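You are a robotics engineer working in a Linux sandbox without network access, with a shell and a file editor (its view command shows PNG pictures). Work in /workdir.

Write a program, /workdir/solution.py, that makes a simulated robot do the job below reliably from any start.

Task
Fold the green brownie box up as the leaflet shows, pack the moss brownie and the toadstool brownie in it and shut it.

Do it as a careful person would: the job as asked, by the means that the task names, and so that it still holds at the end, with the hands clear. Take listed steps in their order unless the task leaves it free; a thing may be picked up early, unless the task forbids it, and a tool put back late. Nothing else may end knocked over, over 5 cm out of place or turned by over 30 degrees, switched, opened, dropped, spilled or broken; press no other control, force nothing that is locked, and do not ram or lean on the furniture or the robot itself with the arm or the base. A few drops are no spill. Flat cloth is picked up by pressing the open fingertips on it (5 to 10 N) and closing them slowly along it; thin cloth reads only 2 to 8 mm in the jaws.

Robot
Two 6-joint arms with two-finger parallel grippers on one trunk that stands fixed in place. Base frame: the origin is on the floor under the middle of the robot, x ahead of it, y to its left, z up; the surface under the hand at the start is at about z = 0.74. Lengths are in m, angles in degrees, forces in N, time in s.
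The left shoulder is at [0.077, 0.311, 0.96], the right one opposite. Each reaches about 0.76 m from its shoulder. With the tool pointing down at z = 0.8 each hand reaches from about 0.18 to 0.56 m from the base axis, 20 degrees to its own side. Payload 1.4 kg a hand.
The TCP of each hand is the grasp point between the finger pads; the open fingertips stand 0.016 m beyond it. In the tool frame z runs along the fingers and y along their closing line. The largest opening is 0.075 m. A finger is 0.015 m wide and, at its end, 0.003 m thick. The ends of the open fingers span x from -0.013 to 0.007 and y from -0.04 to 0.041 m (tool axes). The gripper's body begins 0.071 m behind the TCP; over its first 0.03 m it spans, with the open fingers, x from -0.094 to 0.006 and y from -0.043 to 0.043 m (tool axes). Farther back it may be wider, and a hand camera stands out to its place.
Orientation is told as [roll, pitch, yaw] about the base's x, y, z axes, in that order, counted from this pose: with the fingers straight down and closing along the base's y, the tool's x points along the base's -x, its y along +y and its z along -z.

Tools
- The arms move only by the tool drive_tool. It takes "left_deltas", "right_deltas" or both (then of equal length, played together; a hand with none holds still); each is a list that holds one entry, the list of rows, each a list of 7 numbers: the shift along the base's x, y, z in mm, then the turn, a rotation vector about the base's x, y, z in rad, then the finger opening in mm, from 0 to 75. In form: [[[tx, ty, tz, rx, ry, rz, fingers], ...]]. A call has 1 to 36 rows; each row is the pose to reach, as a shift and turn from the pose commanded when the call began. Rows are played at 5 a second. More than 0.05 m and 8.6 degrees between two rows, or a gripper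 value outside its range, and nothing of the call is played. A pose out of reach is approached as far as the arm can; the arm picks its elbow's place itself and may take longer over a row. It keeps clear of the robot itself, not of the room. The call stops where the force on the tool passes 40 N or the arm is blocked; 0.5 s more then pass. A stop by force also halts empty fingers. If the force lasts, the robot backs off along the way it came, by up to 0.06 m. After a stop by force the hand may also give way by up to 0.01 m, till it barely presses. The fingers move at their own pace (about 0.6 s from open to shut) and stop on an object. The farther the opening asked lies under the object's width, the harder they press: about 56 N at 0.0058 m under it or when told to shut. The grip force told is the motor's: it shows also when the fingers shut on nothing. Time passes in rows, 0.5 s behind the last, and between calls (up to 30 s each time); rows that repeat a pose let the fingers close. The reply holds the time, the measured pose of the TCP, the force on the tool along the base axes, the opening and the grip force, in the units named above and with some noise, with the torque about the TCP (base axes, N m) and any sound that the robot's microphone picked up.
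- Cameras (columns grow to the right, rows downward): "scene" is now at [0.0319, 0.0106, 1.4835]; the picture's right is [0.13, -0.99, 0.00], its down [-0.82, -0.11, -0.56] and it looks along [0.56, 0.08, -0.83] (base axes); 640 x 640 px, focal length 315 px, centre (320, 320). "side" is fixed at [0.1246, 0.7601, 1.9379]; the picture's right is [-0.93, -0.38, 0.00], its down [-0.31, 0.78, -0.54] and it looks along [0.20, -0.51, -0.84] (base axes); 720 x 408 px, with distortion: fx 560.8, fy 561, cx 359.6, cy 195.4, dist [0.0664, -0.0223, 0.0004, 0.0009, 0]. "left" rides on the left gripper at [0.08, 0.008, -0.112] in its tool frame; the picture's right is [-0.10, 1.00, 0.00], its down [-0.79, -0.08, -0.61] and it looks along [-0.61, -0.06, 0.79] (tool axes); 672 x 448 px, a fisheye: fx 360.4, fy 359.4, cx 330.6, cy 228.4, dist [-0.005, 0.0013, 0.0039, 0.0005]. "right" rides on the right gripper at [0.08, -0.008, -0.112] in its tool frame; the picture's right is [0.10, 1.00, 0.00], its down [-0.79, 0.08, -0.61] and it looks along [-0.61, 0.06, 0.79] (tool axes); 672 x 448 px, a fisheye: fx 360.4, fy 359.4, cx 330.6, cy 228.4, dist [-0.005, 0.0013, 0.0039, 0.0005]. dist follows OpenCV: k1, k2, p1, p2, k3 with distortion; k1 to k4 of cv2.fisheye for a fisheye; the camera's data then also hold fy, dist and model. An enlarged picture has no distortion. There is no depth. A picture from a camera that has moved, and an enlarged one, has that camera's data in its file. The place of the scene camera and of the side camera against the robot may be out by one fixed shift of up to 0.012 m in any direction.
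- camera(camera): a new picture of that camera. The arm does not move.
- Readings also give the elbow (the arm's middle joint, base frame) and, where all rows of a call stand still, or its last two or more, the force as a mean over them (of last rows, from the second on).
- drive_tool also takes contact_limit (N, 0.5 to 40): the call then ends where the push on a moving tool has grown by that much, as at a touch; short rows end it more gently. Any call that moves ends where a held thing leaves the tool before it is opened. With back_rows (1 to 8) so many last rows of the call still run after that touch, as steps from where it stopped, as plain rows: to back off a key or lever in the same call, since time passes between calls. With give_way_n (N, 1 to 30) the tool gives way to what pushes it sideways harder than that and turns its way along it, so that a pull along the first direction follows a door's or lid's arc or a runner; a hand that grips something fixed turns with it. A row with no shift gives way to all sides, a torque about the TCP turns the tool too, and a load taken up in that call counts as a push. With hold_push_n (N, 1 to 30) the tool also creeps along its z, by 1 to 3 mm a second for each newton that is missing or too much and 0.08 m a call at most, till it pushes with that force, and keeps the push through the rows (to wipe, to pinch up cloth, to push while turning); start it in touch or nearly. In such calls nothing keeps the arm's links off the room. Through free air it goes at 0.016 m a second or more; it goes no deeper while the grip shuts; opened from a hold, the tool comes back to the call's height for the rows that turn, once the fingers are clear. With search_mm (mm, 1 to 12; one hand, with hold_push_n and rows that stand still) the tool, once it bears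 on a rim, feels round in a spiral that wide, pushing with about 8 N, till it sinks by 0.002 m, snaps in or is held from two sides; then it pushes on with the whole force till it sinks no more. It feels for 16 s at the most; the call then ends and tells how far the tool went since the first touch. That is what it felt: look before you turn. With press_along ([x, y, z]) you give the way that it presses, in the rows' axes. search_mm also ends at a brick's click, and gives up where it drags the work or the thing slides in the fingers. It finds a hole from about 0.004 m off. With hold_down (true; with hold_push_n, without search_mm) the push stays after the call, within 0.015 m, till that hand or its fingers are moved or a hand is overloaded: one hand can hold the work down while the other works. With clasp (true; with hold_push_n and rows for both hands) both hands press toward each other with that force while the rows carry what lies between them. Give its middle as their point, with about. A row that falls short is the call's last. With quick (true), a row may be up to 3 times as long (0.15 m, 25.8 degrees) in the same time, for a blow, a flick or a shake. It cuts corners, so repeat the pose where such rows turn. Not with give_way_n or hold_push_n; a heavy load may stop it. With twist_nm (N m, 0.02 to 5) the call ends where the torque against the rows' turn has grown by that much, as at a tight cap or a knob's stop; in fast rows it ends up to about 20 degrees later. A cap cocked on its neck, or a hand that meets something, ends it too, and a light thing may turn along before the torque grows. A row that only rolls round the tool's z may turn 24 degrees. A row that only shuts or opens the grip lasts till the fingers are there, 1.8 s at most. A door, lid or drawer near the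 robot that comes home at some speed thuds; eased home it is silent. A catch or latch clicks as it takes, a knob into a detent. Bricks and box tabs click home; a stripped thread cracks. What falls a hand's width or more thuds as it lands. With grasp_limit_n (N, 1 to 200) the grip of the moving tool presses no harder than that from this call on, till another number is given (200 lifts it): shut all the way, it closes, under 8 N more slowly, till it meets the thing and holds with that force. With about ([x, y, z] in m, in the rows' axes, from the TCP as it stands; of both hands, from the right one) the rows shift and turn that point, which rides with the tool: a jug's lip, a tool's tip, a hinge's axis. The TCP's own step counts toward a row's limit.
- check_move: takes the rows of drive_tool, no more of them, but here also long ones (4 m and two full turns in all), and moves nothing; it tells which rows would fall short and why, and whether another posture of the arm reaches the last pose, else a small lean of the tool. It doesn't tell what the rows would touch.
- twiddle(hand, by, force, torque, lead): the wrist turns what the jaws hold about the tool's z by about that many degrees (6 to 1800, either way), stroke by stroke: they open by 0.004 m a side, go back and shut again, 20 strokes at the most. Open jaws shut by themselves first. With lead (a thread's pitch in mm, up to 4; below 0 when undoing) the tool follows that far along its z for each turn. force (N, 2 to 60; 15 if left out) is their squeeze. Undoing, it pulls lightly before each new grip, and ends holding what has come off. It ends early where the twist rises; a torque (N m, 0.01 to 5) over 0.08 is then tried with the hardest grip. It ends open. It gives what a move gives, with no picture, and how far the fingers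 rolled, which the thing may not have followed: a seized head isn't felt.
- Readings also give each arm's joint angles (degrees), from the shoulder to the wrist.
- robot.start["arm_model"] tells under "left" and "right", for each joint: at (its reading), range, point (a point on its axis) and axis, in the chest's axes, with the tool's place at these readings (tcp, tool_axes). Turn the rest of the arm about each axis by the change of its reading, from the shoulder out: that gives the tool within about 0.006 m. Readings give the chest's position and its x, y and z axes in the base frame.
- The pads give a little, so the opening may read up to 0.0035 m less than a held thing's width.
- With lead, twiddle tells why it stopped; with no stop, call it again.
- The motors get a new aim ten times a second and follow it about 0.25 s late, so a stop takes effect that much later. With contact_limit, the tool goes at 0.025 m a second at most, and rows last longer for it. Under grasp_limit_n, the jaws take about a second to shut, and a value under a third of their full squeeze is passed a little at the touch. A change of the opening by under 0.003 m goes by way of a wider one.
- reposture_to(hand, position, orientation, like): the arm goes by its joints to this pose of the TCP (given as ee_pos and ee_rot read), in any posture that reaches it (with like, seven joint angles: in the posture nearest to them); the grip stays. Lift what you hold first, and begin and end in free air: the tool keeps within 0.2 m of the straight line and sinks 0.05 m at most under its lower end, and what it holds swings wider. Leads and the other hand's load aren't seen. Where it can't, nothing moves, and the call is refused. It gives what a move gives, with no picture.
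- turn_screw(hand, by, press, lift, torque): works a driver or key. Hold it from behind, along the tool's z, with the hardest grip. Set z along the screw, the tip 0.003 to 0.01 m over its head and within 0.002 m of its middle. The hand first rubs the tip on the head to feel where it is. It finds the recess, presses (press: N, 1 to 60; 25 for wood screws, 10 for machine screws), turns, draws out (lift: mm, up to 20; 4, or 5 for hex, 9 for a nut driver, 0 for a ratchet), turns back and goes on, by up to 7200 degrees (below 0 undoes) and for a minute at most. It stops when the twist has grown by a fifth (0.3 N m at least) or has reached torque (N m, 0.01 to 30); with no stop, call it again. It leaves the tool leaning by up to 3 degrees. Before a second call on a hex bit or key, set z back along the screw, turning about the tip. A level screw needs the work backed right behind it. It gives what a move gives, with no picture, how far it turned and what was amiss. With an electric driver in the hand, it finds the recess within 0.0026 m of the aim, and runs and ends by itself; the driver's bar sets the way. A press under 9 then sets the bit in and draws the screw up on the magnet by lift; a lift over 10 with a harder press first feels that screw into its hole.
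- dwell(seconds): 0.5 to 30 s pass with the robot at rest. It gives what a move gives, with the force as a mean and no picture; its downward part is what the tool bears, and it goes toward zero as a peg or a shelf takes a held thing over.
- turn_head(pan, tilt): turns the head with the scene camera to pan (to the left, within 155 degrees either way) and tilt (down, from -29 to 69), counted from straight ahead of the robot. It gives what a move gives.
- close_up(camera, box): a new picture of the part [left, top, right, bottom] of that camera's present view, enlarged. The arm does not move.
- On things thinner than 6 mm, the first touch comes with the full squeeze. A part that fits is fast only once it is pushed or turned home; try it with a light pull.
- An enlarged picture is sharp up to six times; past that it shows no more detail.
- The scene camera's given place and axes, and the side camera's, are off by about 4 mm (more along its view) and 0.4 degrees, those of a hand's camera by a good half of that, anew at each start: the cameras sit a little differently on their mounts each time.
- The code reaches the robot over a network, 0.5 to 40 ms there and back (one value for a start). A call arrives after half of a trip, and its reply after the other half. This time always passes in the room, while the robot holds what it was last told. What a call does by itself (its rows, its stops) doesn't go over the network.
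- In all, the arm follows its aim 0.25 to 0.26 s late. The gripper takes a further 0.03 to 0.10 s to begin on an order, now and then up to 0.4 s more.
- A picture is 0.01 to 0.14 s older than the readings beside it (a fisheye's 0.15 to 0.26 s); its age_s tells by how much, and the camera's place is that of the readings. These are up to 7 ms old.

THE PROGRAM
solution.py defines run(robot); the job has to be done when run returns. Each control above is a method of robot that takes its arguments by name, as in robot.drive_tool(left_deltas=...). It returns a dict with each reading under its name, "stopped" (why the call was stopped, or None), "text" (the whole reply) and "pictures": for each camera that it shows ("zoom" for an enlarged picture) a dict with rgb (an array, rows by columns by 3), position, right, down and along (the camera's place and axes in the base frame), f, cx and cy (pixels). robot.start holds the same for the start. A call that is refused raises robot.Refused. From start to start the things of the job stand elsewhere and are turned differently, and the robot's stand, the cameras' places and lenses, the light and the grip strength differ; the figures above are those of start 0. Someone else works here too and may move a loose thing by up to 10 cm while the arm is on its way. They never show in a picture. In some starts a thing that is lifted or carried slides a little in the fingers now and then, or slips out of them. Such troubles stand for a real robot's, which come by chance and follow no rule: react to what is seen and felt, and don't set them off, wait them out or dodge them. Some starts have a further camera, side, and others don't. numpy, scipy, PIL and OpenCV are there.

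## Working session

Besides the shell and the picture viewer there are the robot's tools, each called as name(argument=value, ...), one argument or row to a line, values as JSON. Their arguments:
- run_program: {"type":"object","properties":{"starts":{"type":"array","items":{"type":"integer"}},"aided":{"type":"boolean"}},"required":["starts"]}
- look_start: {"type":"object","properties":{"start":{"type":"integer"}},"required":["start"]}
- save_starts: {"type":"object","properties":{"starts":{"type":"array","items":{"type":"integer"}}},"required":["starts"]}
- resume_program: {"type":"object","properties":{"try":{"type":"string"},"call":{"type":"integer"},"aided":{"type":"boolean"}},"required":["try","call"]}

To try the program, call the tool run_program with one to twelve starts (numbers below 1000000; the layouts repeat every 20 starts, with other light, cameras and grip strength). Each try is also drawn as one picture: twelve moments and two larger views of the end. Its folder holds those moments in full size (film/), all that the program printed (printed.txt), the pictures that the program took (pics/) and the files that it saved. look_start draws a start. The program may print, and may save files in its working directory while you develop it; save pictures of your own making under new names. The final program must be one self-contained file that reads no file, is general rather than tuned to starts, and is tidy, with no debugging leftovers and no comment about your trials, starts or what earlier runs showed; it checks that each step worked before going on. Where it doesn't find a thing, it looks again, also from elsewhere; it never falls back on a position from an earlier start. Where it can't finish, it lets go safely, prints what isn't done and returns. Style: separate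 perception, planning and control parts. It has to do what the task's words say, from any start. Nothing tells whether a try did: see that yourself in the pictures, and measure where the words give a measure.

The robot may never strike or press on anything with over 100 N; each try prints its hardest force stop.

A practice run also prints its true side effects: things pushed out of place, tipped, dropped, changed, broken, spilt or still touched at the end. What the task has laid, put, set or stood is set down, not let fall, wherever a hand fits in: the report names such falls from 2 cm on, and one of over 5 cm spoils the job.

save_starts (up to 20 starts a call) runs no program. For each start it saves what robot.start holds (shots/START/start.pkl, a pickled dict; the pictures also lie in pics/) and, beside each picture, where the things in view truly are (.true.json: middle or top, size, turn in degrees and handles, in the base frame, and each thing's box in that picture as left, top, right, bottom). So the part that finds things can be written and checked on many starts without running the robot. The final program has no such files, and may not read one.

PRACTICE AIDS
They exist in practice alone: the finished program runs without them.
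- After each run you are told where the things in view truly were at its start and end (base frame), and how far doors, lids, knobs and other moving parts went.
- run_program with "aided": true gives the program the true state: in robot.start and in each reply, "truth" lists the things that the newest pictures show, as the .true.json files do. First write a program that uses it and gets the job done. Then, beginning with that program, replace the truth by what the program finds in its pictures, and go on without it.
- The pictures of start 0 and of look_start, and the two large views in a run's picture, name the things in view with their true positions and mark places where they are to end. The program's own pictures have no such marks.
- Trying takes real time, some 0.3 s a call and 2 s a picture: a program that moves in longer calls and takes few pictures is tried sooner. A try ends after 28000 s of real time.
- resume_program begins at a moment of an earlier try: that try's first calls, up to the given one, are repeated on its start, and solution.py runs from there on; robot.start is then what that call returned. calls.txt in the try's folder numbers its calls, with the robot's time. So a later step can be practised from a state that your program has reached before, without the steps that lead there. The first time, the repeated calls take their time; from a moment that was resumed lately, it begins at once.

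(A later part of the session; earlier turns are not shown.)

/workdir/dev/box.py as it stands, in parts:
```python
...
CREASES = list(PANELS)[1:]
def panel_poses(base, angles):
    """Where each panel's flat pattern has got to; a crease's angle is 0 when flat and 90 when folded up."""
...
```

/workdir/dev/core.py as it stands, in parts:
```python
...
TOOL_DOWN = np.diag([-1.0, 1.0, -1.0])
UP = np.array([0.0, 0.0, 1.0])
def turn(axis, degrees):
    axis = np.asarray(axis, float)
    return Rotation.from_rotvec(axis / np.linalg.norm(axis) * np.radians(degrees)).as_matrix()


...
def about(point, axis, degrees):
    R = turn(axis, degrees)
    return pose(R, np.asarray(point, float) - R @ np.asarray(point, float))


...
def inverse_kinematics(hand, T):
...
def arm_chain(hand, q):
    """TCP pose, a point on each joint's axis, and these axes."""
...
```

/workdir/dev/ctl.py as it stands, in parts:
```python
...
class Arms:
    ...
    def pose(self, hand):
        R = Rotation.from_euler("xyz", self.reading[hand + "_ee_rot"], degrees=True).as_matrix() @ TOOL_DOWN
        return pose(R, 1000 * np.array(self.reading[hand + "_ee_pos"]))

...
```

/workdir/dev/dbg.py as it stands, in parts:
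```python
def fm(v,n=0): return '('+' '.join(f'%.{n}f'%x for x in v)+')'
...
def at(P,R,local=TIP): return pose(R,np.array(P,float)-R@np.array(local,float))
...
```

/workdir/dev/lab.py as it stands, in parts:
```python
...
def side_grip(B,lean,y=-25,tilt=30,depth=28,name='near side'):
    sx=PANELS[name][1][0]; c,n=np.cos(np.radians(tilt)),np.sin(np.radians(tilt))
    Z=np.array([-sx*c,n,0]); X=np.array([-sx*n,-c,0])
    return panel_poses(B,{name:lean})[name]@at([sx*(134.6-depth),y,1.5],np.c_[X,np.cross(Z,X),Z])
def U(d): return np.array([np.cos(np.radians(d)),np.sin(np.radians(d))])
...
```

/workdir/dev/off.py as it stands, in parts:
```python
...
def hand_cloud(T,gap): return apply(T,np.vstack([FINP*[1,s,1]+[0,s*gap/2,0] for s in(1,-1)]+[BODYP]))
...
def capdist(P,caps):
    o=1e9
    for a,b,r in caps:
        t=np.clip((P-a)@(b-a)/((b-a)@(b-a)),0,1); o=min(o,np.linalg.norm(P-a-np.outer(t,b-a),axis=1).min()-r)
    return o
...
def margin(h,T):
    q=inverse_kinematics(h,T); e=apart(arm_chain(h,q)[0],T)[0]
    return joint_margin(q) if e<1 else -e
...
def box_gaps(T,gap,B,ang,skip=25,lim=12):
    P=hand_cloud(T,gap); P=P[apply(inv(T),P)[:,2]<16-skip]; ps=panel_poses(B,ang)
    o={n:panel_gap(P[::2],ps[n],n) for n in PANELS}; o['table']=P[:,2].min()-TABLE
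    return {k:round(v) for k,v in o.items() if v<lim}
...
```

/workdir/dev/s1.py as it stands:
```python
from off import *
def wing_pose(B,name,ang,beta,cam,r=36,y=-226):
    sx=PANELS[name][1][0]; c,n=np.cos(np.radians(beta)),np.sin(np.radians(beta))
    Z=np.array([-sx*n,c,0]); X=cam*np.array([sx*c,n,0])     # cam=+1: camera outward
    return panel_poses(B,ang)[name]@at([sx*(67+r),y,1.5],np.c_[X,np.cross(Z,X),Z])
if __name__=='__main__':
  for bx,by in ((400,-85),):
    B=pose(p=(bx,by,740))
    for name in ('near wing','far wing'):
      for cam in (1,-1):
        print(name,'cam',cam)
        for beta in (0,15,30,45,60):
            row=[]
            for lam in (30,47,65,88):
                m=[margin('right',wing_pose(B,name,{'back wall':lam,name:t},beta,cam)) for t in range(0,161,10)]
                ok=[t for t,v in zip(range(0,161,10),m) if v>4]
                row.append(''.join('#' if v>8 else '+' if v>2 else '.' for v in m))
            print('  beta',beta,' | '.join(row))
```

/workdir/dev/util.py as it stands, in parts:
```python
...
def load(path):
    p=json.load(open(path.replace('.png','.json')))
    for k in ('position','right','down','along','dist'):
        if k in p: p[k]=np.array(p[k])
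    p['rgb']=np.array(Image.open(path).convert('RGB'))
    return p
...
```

```bash
cd /workdir/dev; cat > s3.py <<'EOF'
from s1 import *
def body_gap(h,T,g=20):
    P=hand_cloud(T,g)[::5]; d=np.maximum(P[:,0]-150,P[:,2]-893).min()
    _,p,_=arm_chain(h,inverse_kinematics(h,T))
    return min(d,capdist(P,[(p[0]-[0,0,70],p[0],50),(p[1],p[2],45)]))
def tilted(B,t): return B@about([0,73,0],[1,0,0],-t)
def wall_grip(B,ry=-25,z=22,x=10): return B@at([x,68.3,z],turn([0,1,0],ry)@TOOL_DOWN)
def flap_pose(B,ang,cam,beta=0,r=25,x=0):
    Z=np.array([np.sin(np.radians(beta)),np.cos(np.radians(beta)),0]); X=cam*np.array([Z[1],-Z[0],0])
    return panel_poses(B,ang)['flap']@at([x,-266.5-r,1.5],np.c_[X,np.cross(Z,X),Z])
if __name__=='__main__':
 for bx,by in ((400,-110),(430,-110)):
  for yaw in (-15,-25,-35):
    B0=pose(turn(UP,yaw),(bx,by,740))
    for t in (40,50,60):
        B=tilted(B0,t); TL=wall_grip(B); o=f'{bx} {by} yaw {yaw} tilt {t} L{margin("left",TL):.0f} low {hand_cloud(TL,9)[:,2].min()-740:.0f} xmax {hand_cloud(TL,9)[:,0].max():.0f}'
        for name in ('near wing','far wing'):
            for beta in (15,25):
                Ts=[wing_pose(B,name,{'back wall':-4,'lid':-2,name:a},beta,-1) for a in range(0,161,20)]
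                m=[margin('right',T) for T in Ts]
                o+=f' | {name[0]}{beta}: {min(m):.0f}@{20*np.argmin(m)} b{min(body_gap("right",T) for T in Ts[::2]):.0f}'
        o+=' | flap '+' '.join(f'{margin("right",flap_pose(B,{"back wall":-4,"lid":-2},c)):.0f}' for c in (1,-1))
        print(o)
    for c in (1,-1): print('    flap fold',c,[(l,round(margin('right',flap_pose(B0,{'back wall':l,'flap':112},c))),round(body_gap('right',flap_pose(B0,{'back wall':l,'flap':112},c)))) for l in (0,15,30,45)],'raise',[(f,round(margin('right',flap_pose(B0,{'back wall':88,'flap':f},c)))) for f in (0,30,45,60)])
EOF
python3 s3.py
```

```text
400 -110 yaw -15 tilt 40 L61 low 13 xmax 507 | n15: -51@0 b0 | n25: -48@0 b-21 | f15: -26@160 b24 | f25: -22@40 b9 | flap -25 5
400 -110 yaw -15 tilt 50 L51 low 10 xmax 510 | n15: -28@0 b23 | n25: -10@0 b21 | f15: -19@20 b19 | f25: -29@20 b21 | flap -50 8
400 -110 yaw -15 tilt 60 L42 low 7 xmax 513 | n15: -8@0 b63 | n25: -8@160 b38 | f15: -23@20 b24 | f25: -55@20 b50 | flap -50 6
    flap fold 1 [(0, -41, 91), (15, -26, 101), (30, -9, 112), (45, -12, 109)] raise [(0, -24), (30, -10), (45, -25), (60, -40)]
    flap fold -1 [(0, 50, 83), (15, 32, 94), (30, 8, 108), (45, -20, 93)] raise [(0, 10), (30, -19), (45, -6), (60, -28)]
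400 -110 yaw -25 tilt 40 L54 low 13 xmax 534 | n15: -13@0 b-24 | n25: -16@0 b-35 | f15: -9@160 b73 | f25: -16@0 b32 | flap -35 17
400 -110 yaw -25 tilt 50 L44 low 10 xmax 540 | n15: 10@0 b37 | n25: 8@160 b39 | f15: 1@160 b63 | f25: -18@20 b23 | flap -58 18
400 -110 yaw -25 tilt 60 L35 low 7 xmax 543 | n15: 13@140 b73 | n25: 0@140 b57 | f15: -10@20 b37 | f25: -23@40 b21 | flap -33 14
    flap fold 1 [(0, -25, 53), (15, -11, 69), (30, 3, 88), (45, -16, 101)] raise [(0, -11), (30, -14), (45, -30), (60, -49)]
    flap fold -1 [(0, 50, 52), (15, 28, 71), (30, 4, 93), (45, -23, 106)] raise [(0, 12), (30, -21), (45, -9), (60, -34)]
400 -110 yaw -35 tilt 40 L49 low 13 xmax 558 | n15: 5@0 b-16 | n25: 5@0 b-2 | f15: 10@160 b68 | f25: 2@0 b60 | flap -47 25
400 -110 yaw -35 tilt 50 L39 low 10 xmax 567 | n15: 20@0 b51 | n25: 19@140 b54 | f15: 16@20 b86 | f25: -0@20 b57 | flap -35 26
400 -110 yaw -35 tilt 60 L29 low 7 xmax 574 | n15: 19@120 b83 | n25: 7@120 b69 | f15: 4@40 b70 | f25: -17@40 b20 | flap -13 21
    flap fold 1 [(0, -8, 21), (15, 3, 43), (30, 3, 69), (45, -19, 98)] raise [(0, 3), (30, -17), (45, -35), (60, -7)]
    flap fold -1 [(0, 44, 27), (15, 25, 53), (30, 1, 83), (45, -24, 102)] raise [(0, 13), (30, -23), (45, -10), (60, -36)]
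430 -110 yaw -15 tilt 40 L60 low 13 xmax 537 | n15: -58@0 b27 | n25: -35@0 b1 | f15: -24@160 b14 | f25: -49@0 b37 | flap -31 6
430 -110 yaw -15 tilt 50 L50 low 10 xmax 540 | n15: -29@0 b47 | n25: -14@0 b43 | f15: -23@20 b25 | f25: -57@20 b49 | flap -54 8
430 -110 yaw -15 tilt 60 L41 low 7 xmax 543 | n15: -12@0 b60 | n25: -14@160 b26 | f15: -49@20 b50 | f25: -82@20 b76 | flap -50 5
    flap fold 1 [(0, -42, 121), (15, -28, 131), (30, -11, 141), (45, -15, 115)] raise [(0, -26), (30, -13), (45, -30), (60, -54)]
    flap fold -1 [(0, 46, 113), (15, 28, 121), (30, 4, 112), (45, -26, 78)] raise [(0, 6), (30, -3), (45, -29), (60, -52)]
430 -110 yaw -25 tilt 40 L53 low 13 xmax 564 | n15: -12@0 b-6 | n25: -3@0 b-22 | f15: -7@160 b65 | f25: -26@0 b7 | flap -43 20
430 -110 yaw -25 tilt 50 L43 low 10 xmax 570 | n15: 2@0 b57 | n25: 6@160 b50 | f15: -3@20 b51 | f25: -14@20 b6 | flap -53 20
430 -110 yaw -25 tilt 60 L34 low 7 xmax 573 | n15: 9@0 b78 | n25: -4@140 b51 | f15: -20@0 b27 | f25: -48@40 b46 | flap -33 15
    flap fold 1 [(0, -26, 83), (15, -13, 99), (30, 1, 118), (45, -20, 105)] raise [(0, -13), (30, -18), (45, -38), (60, -16)]
    flap fold -1 [(0, 46, 82), (15, 25, 101), (30, 0, 119), (45, -29, 91)] raise [(0, 9), (30, -3), (45, -34), (60, -58)]
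430 -110 yaw -35 tilt 40 L45 low 13 xmax 588 | n15: 3@0 b-8 | n25: 2@0 b-2 | f15: 11@160 b83 | f25: -0@0 b62 | flap -61 32
430 -110 yaw -35 tilt 50 L38 low 10 xmax 597 | n15: 20@0 b68 | n25: 18@140 b63 | f15: 14@20 b90 | f25: -5@20 b49 | flap -32 30
430 -110 yaw -35 tilt 60 L28 low 7 xmax 604 | n15: 17@120 b91 | n25: 4@120 b68 | f15: -3@40 b51 | f25: -18@40 b21 | flap -14 23
    flap fold 1 [(0, -10, 51), (15, 1, 73), (30, 0, 99), (45, -23, 101)] raise [(0, 0), (30, -21), (45, -3), (60, -30)]
    flap fold -1 [(0, 46, 57), (15, 22, 83), (30, -3, 113), (45, -30, 89)] raise [(0, 11), (30, -39), (45, -35), (60, -62)]
```

```bash
cd /workdir; cat > dev/s4.py <<'EOF'
from off import *
import json,glob
first=True
for s in range(20):
    th={}
    for f in glob.glob(f'/workdir/shots/{s}/pics/*.true.json'):
        d=json.load(open(f)); 
        for t in (d['things'] if isinstance(d,dict) else d): th[t['name']]=t
    if first: print(th['moss brownie']); print(sorted(th)); first=False
    o=f'{s:2d} box {fm(np.array(th["green brownie box"]["centre"][:2])*1000)} {th["green brownie box"]["yaw"]%360-180:.0f}'
    for n in ('moss brownie','toadstool brownie'):
        t=th[n]; c=np.array(t['centre'])*1000; d=c[:2]-[60,300]; az=np.degrees(np.arctan2(d[1],d[0])); dr=c[:2]-[60,-300]
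        o+=f' | {n[0]} {fm(c[:2])} yaw {t["yaw"]:.0f} rL {np.linalg.norm(d):.0f} rel {(t["yaw"]-az+90)%180-90:.0f} rR {np.linalg.norm(dr):.0f}'
    print(o)
EOF
cd dev; python3 s4.py
```

```text
{'name': 'moss brownie', 'centre': [0.554, 0.136, 0.758], 'size': [0.05, 0.085, 0.02], 'yaw': -113.0, 'tilt': 0, 'foot_top_z': [0.748, 0.768], 'box': [130, 266, 165, 306]}
['cottage door', 'forked fir half', 'green brownie box', 'green brownie box back wall', 'green brownie box inside', 'green brownie box left back ear', 'green brownie box left lid wing', 'green brownie box left side', 'green brownie box lid', 'green brownie box right back ear', 'green brownie box right lid wing', 'green brownie box right side', 'marble wafer board', 'moss brownie', 'toadstool brownie', 'wafer ridge roll']
 0 box (409 -101) -18 | m (554 136) yaw -113 rL 521 rel 85 rR 659 | t (664 89) yaw -113 rL 640 rel 86 rR 718
 1 box (270 -127) 3 | m (402 192) yaw -113 rL 359 rel 85 rR 599 | t (513 146) yaw -113 rL 478 rel 86 rR 636
 2 box (368 -106) 1 | m (259 208) yaw -93 rL 219 rel -68 rR 546 | t (379 202) yaw -93 rL 334 rel -76 rR 595
 3 box (489 -118) -29 | m (385 184) yaw -79 rL 345 rel -59 rR 583 | t (502 208) yaw -79 rL 451 rel -67 rR 673
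 4 box (365 -176) -9 | m (345 155) yaw -109 rL 320 rel -82 rR 537 | t (459 117) yaw -109 rL 439 rel -84 rR 577
 5 box (331 -52) 5 | m (467 325) yaw 103 rL 408 rel -81 rR 746 | t (350 298) yaw 103 rL 290 rel -77 rR 665
 6 box (448 -182) -24 | m (554 151) yaw -120 rL 516 rel 77 rR 669 | t (658 92) yaw -120 rL 633 rel 79 rR 715
 7 box (272 -33) -13 | m (417 313) yaw 108 rL 357 rel -74 rR 709 | t (303 275) yaw 108 rL 244 rel -66 rR 624
 8 box (405 -176) -22 | m (344 172) yaw -105 rL 312 rel -81 rR 551 | t (460 142) yaw -105 rL 430 rel -83 rR 596
 9 box (365 -219) -14 | m (369 96) yaw -101 rL 370 rel -68 rR 502 | t (487 73) yaw -101 rL 484 rel -73 rR 567
10 box (301 -74) 1 | m (508 193) yaw 91 rL 461 rel -76 rR 666 | t (388 190) yaw 91 rL 346 rel -70 rR 590
11 box (394 -152) -11 | m (406 136) yaw -91 rL 383 rel -66 rR 557 | t (526 133) yaw -91 rL 495 rel -71 rR 636
12 box (358 21) -19 | m (465 263) yaw 73 rL 407 rel 78 rR 694 | t (350 298) yaw 73 rL 290 rel 73 rR 665
13 box (447 -144) -1 | m (452 139) yaw -88 rL 424 rel -66 rR 589 | t (572 142) yaw -88 rL 536 rel -71 rR 676
14 box (276 -108) 14 | m (425 257) yaw 100 rL 368 rel -73 rR 666 | t (307 237) yaw 100 rL 255 rel -66 rR 591
15 box (305 -119) -4 | m (519 138) yaw 81 rL 487 rel -80 rR 634 | t (401 156) yaw 81 rL 370 rel -76 rR 569
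16 box (352 -98) 9 | m (576 132) yaw 95 rL 543 rel -67 rR 673 | t (457 122) yaw 95 rL 435 rel -61 rR 579
17 box (352 -173) 15 | m (553 45) yaw -7 rL 555 rel 20 rR 602 | t (568 164) yaw -7 rL 526 rel 8 rR 688
18 box (356 -153) -3 | m (597 188) yaw 84 rL 549 rel -84 rR 726 | t (478 199) yaw 84 rL 430 rel -82 rR 651
19 box (345 -189) 10 | m (554 114) yaw 107 rL 528 rel -52 rR 645 | t (440 79) yaw 107 rL 440 rel -43 rR 537
```

```bash
cd /workdir/dev; tail -3 ../runs/043_start13/calls.txt; head -3 ../runs/043_start13/calls.txt; cat > s5.py <<'EOF'
from s3 import *
exec(open('lab.py').read().split('def side_grip')[1].split('def U(')[0].join(['def side_grip','']))
TRAY={n:90 for n in CREASES if not any(w in n for w in('back wall','lid','flap','wing'))}
def back(B,t): return B@about([0,-71.5,1.5],[1,0,0],t)
if __name__=='__main__':
  for yaw in (0,-30):
    B0=pose(turn(UP,yaw),(400,-110,740))
    for name in ('near side','far side'):
      for y,tilt,dp in ((-20,-20,25),(0,-15,25),(0,-25,20),(15,-10,22),(20,0,25),(-20,-35,22)):
        o=f'{yaw} {name} y{y} t{tilt}:'
        for t in (0,45,85):
            B=back(B0,t); T=side_grip(B,90,y,tilt,dp,name); g=box_gaps(T,3,B,{**TRAY,'back wall':t},lim=14); g.pop(name,0)
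            o+=f' [{t}] m{margin("right",T):.0f} b{body_gap("right",T):.0f} {g}'
        print(o)
EOF
python3 s5.py
```

```text
289 441.2 s close_up
290 444.8 s drive_tool
291 444.8 s camera
1 2.2 s drive_tool
2 3.0 s drive_tool
3 4.4 s drive_tool
0 near side y-20 t-20: [0] m33 b136 {'front wall': 4, 'wall top': 2, 'inner wall': 2, 'near front ear': 5} [45] m45 b136 {'front wall': 4, 'wall top': 2, 'inner wall': 2, 'near front ear': 5} [85] m-0 b136 {'front wall': 4, 'wall top': 2, 'inner wall': 2, 'lid': 3, 'flap': 4, 'near wing': 4, 'near front ear': 5, 'table': 6}
0 near side y0 t-15: [0] m35 b136 {'front wall': 6, 'wall top': 4, 'inner wall': 4, 'near front ear': 7} [45] m45 b136 {'front wall': 6, 'wall top': 4, 'inner wall': 4, 'near front ear': 7} [85] m-9 b136 {'front wall': 6, 'wall top': 4, 'inner wall': 4, 'lid': 9, 'flap': 12, 'near wing': 9, 'near front ear': 7, 'table': 12}
0 near side y0 t-25: [0] m24 b135 {'front wall': -1, 'wall top': -1, 'inner wall': -1, 'near front ear': 0} [45] m49 b135 {'front wall': -1, 'wall top': -1, 'inner wall': -1, 'near front ear': 0} [85] m6 b135 {'front wall': -1, 'wall top': -1, 'inner wall': -1, 'near front ear': 0}
0 near side y15 t-10: [0] m38 b136 {'front wall': 9, 'wall top': 6, 'inner wall': 6, 'near front ear': 9} [45] m45 b136 {'front wall': 9, 'wall top': 6, 'inner wall': 6, 'near front ear': 9} [85] m-21 b130 {'front wall': 9, 'wall top': 6, 'inner wall': 6, 'lid': 11, 'near wing': 11, 'near front ear': 9}
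0 near side y20 t0: [0] m47 b136 {'front wall': 14, 'wall top': 10, 'inner wall': 10, 'near front ear': 14} [45] m42 b136 {'front wall': 14, 'wall top': 10, 'inner wall': 10, 'near front ear': 14} [85] m-47 b111 {'front wall': 14, 'wall top': 10, 'inner wall': 10, 'lid': -1, 'flap': 2, 'near wing': -1, 'near front ear': 14, 'table': -5}
0 near side y-20 t-35: [0] m18 b121 {'front wall': -1, 'wall top': -1, 'inner wall': -1, 'near front ear': -1} [45] m51 b136 {'front wall': -1, 'wall top': -1, 'inner wall': -1, 'near front ear': -1} [85] m18 b136 {'front wall': -1, 'wall top': -1, 'inner wall': -1, 'near front ear': -1}
0 far side y-20 t-20: [0] m13 b158 {'front wall': 4, 'wall top': 2, 'inner wall': 2, 'far front ear': 5} [45] m42 b208 {'front wall': 4, 'wall top': 2, 'inner wall': 2, 'far front ear': 5} [85] m8 b199 {'front wall': 4, 'wall top': 2, 'inner wall': 2, 'lid': 3, 'flap': 4, 'far wing': 4, 'far front ear': 5, 'table': 6}
0 far side y0 t-15: [0] m15 b165 {'front wall': 6, 'wall top': 4, 'inner wall': 4, 'far front ear': 7} [45] m42 b207 {'front wall': 6, 'wall top': 4, 'inner wall': 4, 'far front ear': 7} [85] m2 b185 {'front wall': 6, 'wall top': 4, 'inner wall': 4, 'lid': 9, 'flap': 12, 'far wing': 9, 'far front ear': 7, 'table': 12}
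0 far side y0 t-25: [0] m-5 b123 {'front wall': -1, 'wall top': -1, 'inner wall': -1, 'far front ear': 0} [45] m37 b205 {'front wall': -1, 'wall top': -1, 'inner wall': -1, 'far front ear': 0} [85] m13 b198 {'front wall': -1, 'wall top': -1, 'inner wall': -1, 'far front ear': 0}
0 far side y15 t-10: [0] m17 b174 {'front wall': 9, 'wall top': 6, 'inner wall': 6, 'far front ear': 9} [45] m41 b207 {'front wall': 9, 'wall top': 6, 'inner wall': 6, 'far front ear': 9} [85] m-9 b163 {'front wall': 9, 'wall top': 6, 'inner wall': 6, 'lid': 11, 'far wing': 11, 'far front ear': 9}
0 far side y20 t0: [0] m28 b196 {'front wall': 14, 'wall top': 10, 'inner wall': 10, 'far front ear': 14} [45] m39 b209 {'front wall': 14, 'wall top': 10, 'inner wall': 10, 'far front ear': 14} [85] m-40 b113 {'front wall': 14, 'wall top': 10, 'inner wall': 10, 'lid': -1, 'flap': 2, 'far wing': -1, 'far front ear': 14, 'table': -5}
0 far side y-20 t-35: [0] m-8 b118 {'front wall': -1, 'wall top': -1, 'inner wall': -1, 'far front ear': -1} [45] m36 b205 {'front wall': -1, 'wall top': -1, 'inner wall': -1, 'far front ear': -1} [85] m22 b205 {'front wall': -1, 'wall top': -1, 'inner wall': -1, 'far front ear': -1}
-30 near side y-20 t-20: [0] m18 b110 {'front wall': 4, 'wall top': 2, 'inner wall': 2, 'near front ear': 5} [45] m37 b56 {'front wall': 4, 'wall top': 2, 'inner wall': 2, 'near front ear': 5} [85] m-2 b21 {'front wall': 4, 'wall top': 2, 'inner wall': 2, 'lid': 3, 'flap': 4, 'near wing': 4, 'near front ear': 5, 'table': 6}
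-30 near side y0 t-15: [0] m21 b120 {'front wall': 6, 'wall top': 4, 'inner wall': 4, 'near front ear': 7} [45] m36 b60 {'front wall': 6, 'wall top': 4, 'inner wall': 4, 'near front ear': 7} [85] m-4 b23 {'front wall': 6, 'wall top': 4, 'inner wall': 4, 'lid': 9, 'flap': 12, 'near wing': 9, 'near front ear': 7, 'table': 12}
-30 near side y0 t-25: [0] m5 b76 {'front wall': -1, 'wall top': -1, 'inner wall': -1, 'near front ear': 0} [45] m46 b65 {'front wall': -1, 'wall top': -1, 'inner wall': -1, 'near front ear': 0} [85] m2 b23 {'front wall': -1, 'wall top': -1, 'inner wall': -1, 'near front ear': 0}
-30 near side y15 t-10: [0] m26 b132 {'front wall': 9, 'wall top': 6, 'inner wall': 6, 'near front ear': 9} [45] m34 b61 {'front wall': 9, 'wall top': 6, 'inner wall': 6, 'near front ear': 9} [85] m-6 b20 {'front wall': 9, 'wall top': 6, 'inner wall': 6, 'lid': 11, 'near wing': 11, 'near front ear': 9}
-30 near side y20 t0: [0] m40 b123 {'front wall': 14, 'wall top': 10, 'inner wall': 10, 'near front ear': 14} [45] m25 b60 {'front wall': 14, 'wall top': 10, 'inner wall': 10, 'near front ear': 14} [85] m-52 b8 {'front wall': 14, 'wall top': 10, 'inner wall': 10, 'lid': -1, 'flap': 2, 'near wing': -1, 'near front ear': 14, 'table': -5}
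-30 near side y-20 t-35: [0] m-6 b45 {'front wall': -1, 'wall top': -1, 'inner wall': -1, 'near front ear': -1} [45] m52 b69 {'front wall': -1, 'wall top': -1, 'inner wall': -1, 'near front ear': -1} [85] m7 b22 {'front wall': -1, 'wall top': -1, 'inner wall': -1, 'near front ear': -1}
-30 far side y-20 t-20: [0] m3 b93 {'front wall': 4, 'wall top': 2, 'inner wall': 2, 'far front ear': 5} [45] m61 b180 {'front wall': 4, 'wall top': 2, 'inner wall': 2, 'far front ear': 5} [85] m28 b145 {'front wall': 4, 'wall top': 2, 'inner wall': 2, 'lid': 3, 'flap': 4, 'far wing': 4, 'far front ear': 5, 'table': 6}
-30 far side y0 t-15: [0] m6 b101 {'front wall': 6, 'wall top': 4, 'inner wall': 4, 'far front ear': 7} [45] m61 b183 {'front wall': 6, 'wall top': 4, 'inner wall': 4, 'far front ear': 7} [85] m23 b141 {'front wall': 6, 'wall top': 4, 'inner wall': 4, 'lid': 9, 'flap': 12, 'far wing': 9, 'far front ear': 7, 'table': 12}
-30 far side y0 t-25: [0] m-19 b72 {'front wall': -1, 'wall top': -1, 'inner wall': -1, 'far front ear': 0} [45] m54 b189 {'front wall': -1, 'wall top': -1, 'inner wall': -1, 'far front ear': 0} [85] m33 b147 {'front wall': -1, 'wall top': -1, 'inner wall': -1, 'far front ear': 0}
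-30 far side y15 t-10: [0] m11 b115 {'front wall': 9, 'wall top': 6, 'inner wall': 6, 'far front ear': 9} [45] m59 b185 {'front wall': 9, 'wall top': 6, 'inner wall': 6, 'far front ear': 9} [85] m18 b136 {'front wall': 9, 'wall top': 6, 'inner wall': 6, 'lid': 11, 'far wing': 11, 'far front ear': 9}
-30 far side y20 t0: [0] m28 b169 {'front wall': 14, 'wall top': 10, 'inner wall': 10, 'far front ear': 14} [45] m51 b184 {'front wall': 14, 'wall top': 10, 'inner wall': 10, 'far front ear': 14} [85] m11 b131 {'front wall': 14, 'wall top': 10, 'inner wall': 10, 'lid': -1, 'flap': 2, 'far wing': -1, 'far front ear': 14, 'table': -5}
-30 far side y-20 t-35: [0] m-32 b71 {'front wall': -1, 'wall top': -1, 'inner wall': -1, 'far front ear': -1} [45] m47 b193 {'front wall': -1, 'wall top': -1, 'inner wall': -1, 'far front ear': -1} [85] m39 b146 {'front wall': -1, 'wall top': -1, 'inner wall': -1, 'far front ear': -1}
```

```bash
cd /workdir; ls dev; wc -l dev/*.py
```

```text
box.py
core.py
ctl.py
dbg.py
e1.py
e10.py
e11.py
e12.py
e13.py
e14.py
e15.py
e16.py
e17.py
e18.py
e2.py
e3.py
e4.py
e5.py
e6.py
e7.py
e8.py
e9.py
kin.py
lab.py
lib0.py
mk.sh
mont.py
off.py
s1.py
s2.py
s3.py
s4.py
s5.py
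util.py
   49 dev/box.py
  108 dev/core.py
  144 dev/ctl.py
   25 dev/dbg.py
   14 dev/e1.py
   19 dev/e10.py
    6 dev/e11.py
   20 dev/e12.py
    5 dev/e13.py
   17 dev/e14.py
   21 dev/e15.py
   14 dev/e16.py
   26 dev/e17.py
   22 dev/e18.py
   27 dev/e2.py
   31 dev/e3.py
   45 dev/e4.py
   24 dev/e5.py
   35 dev/e6.py
   17 dev/e7.py
   19 dev/e8.py
   28 dev/e9.py
   18 dev/kin.py
  134 dev/lab.py
  113 dev/lib0.py
   16 dev/mont.py
   70 dev/off.py
   18 dev/s1.py
   13 dev/s2.py
   24 dev/s3.py
   14 dev/s4.py
   14 dev/s5.py
   22 dev/util.py
 1172 total
```

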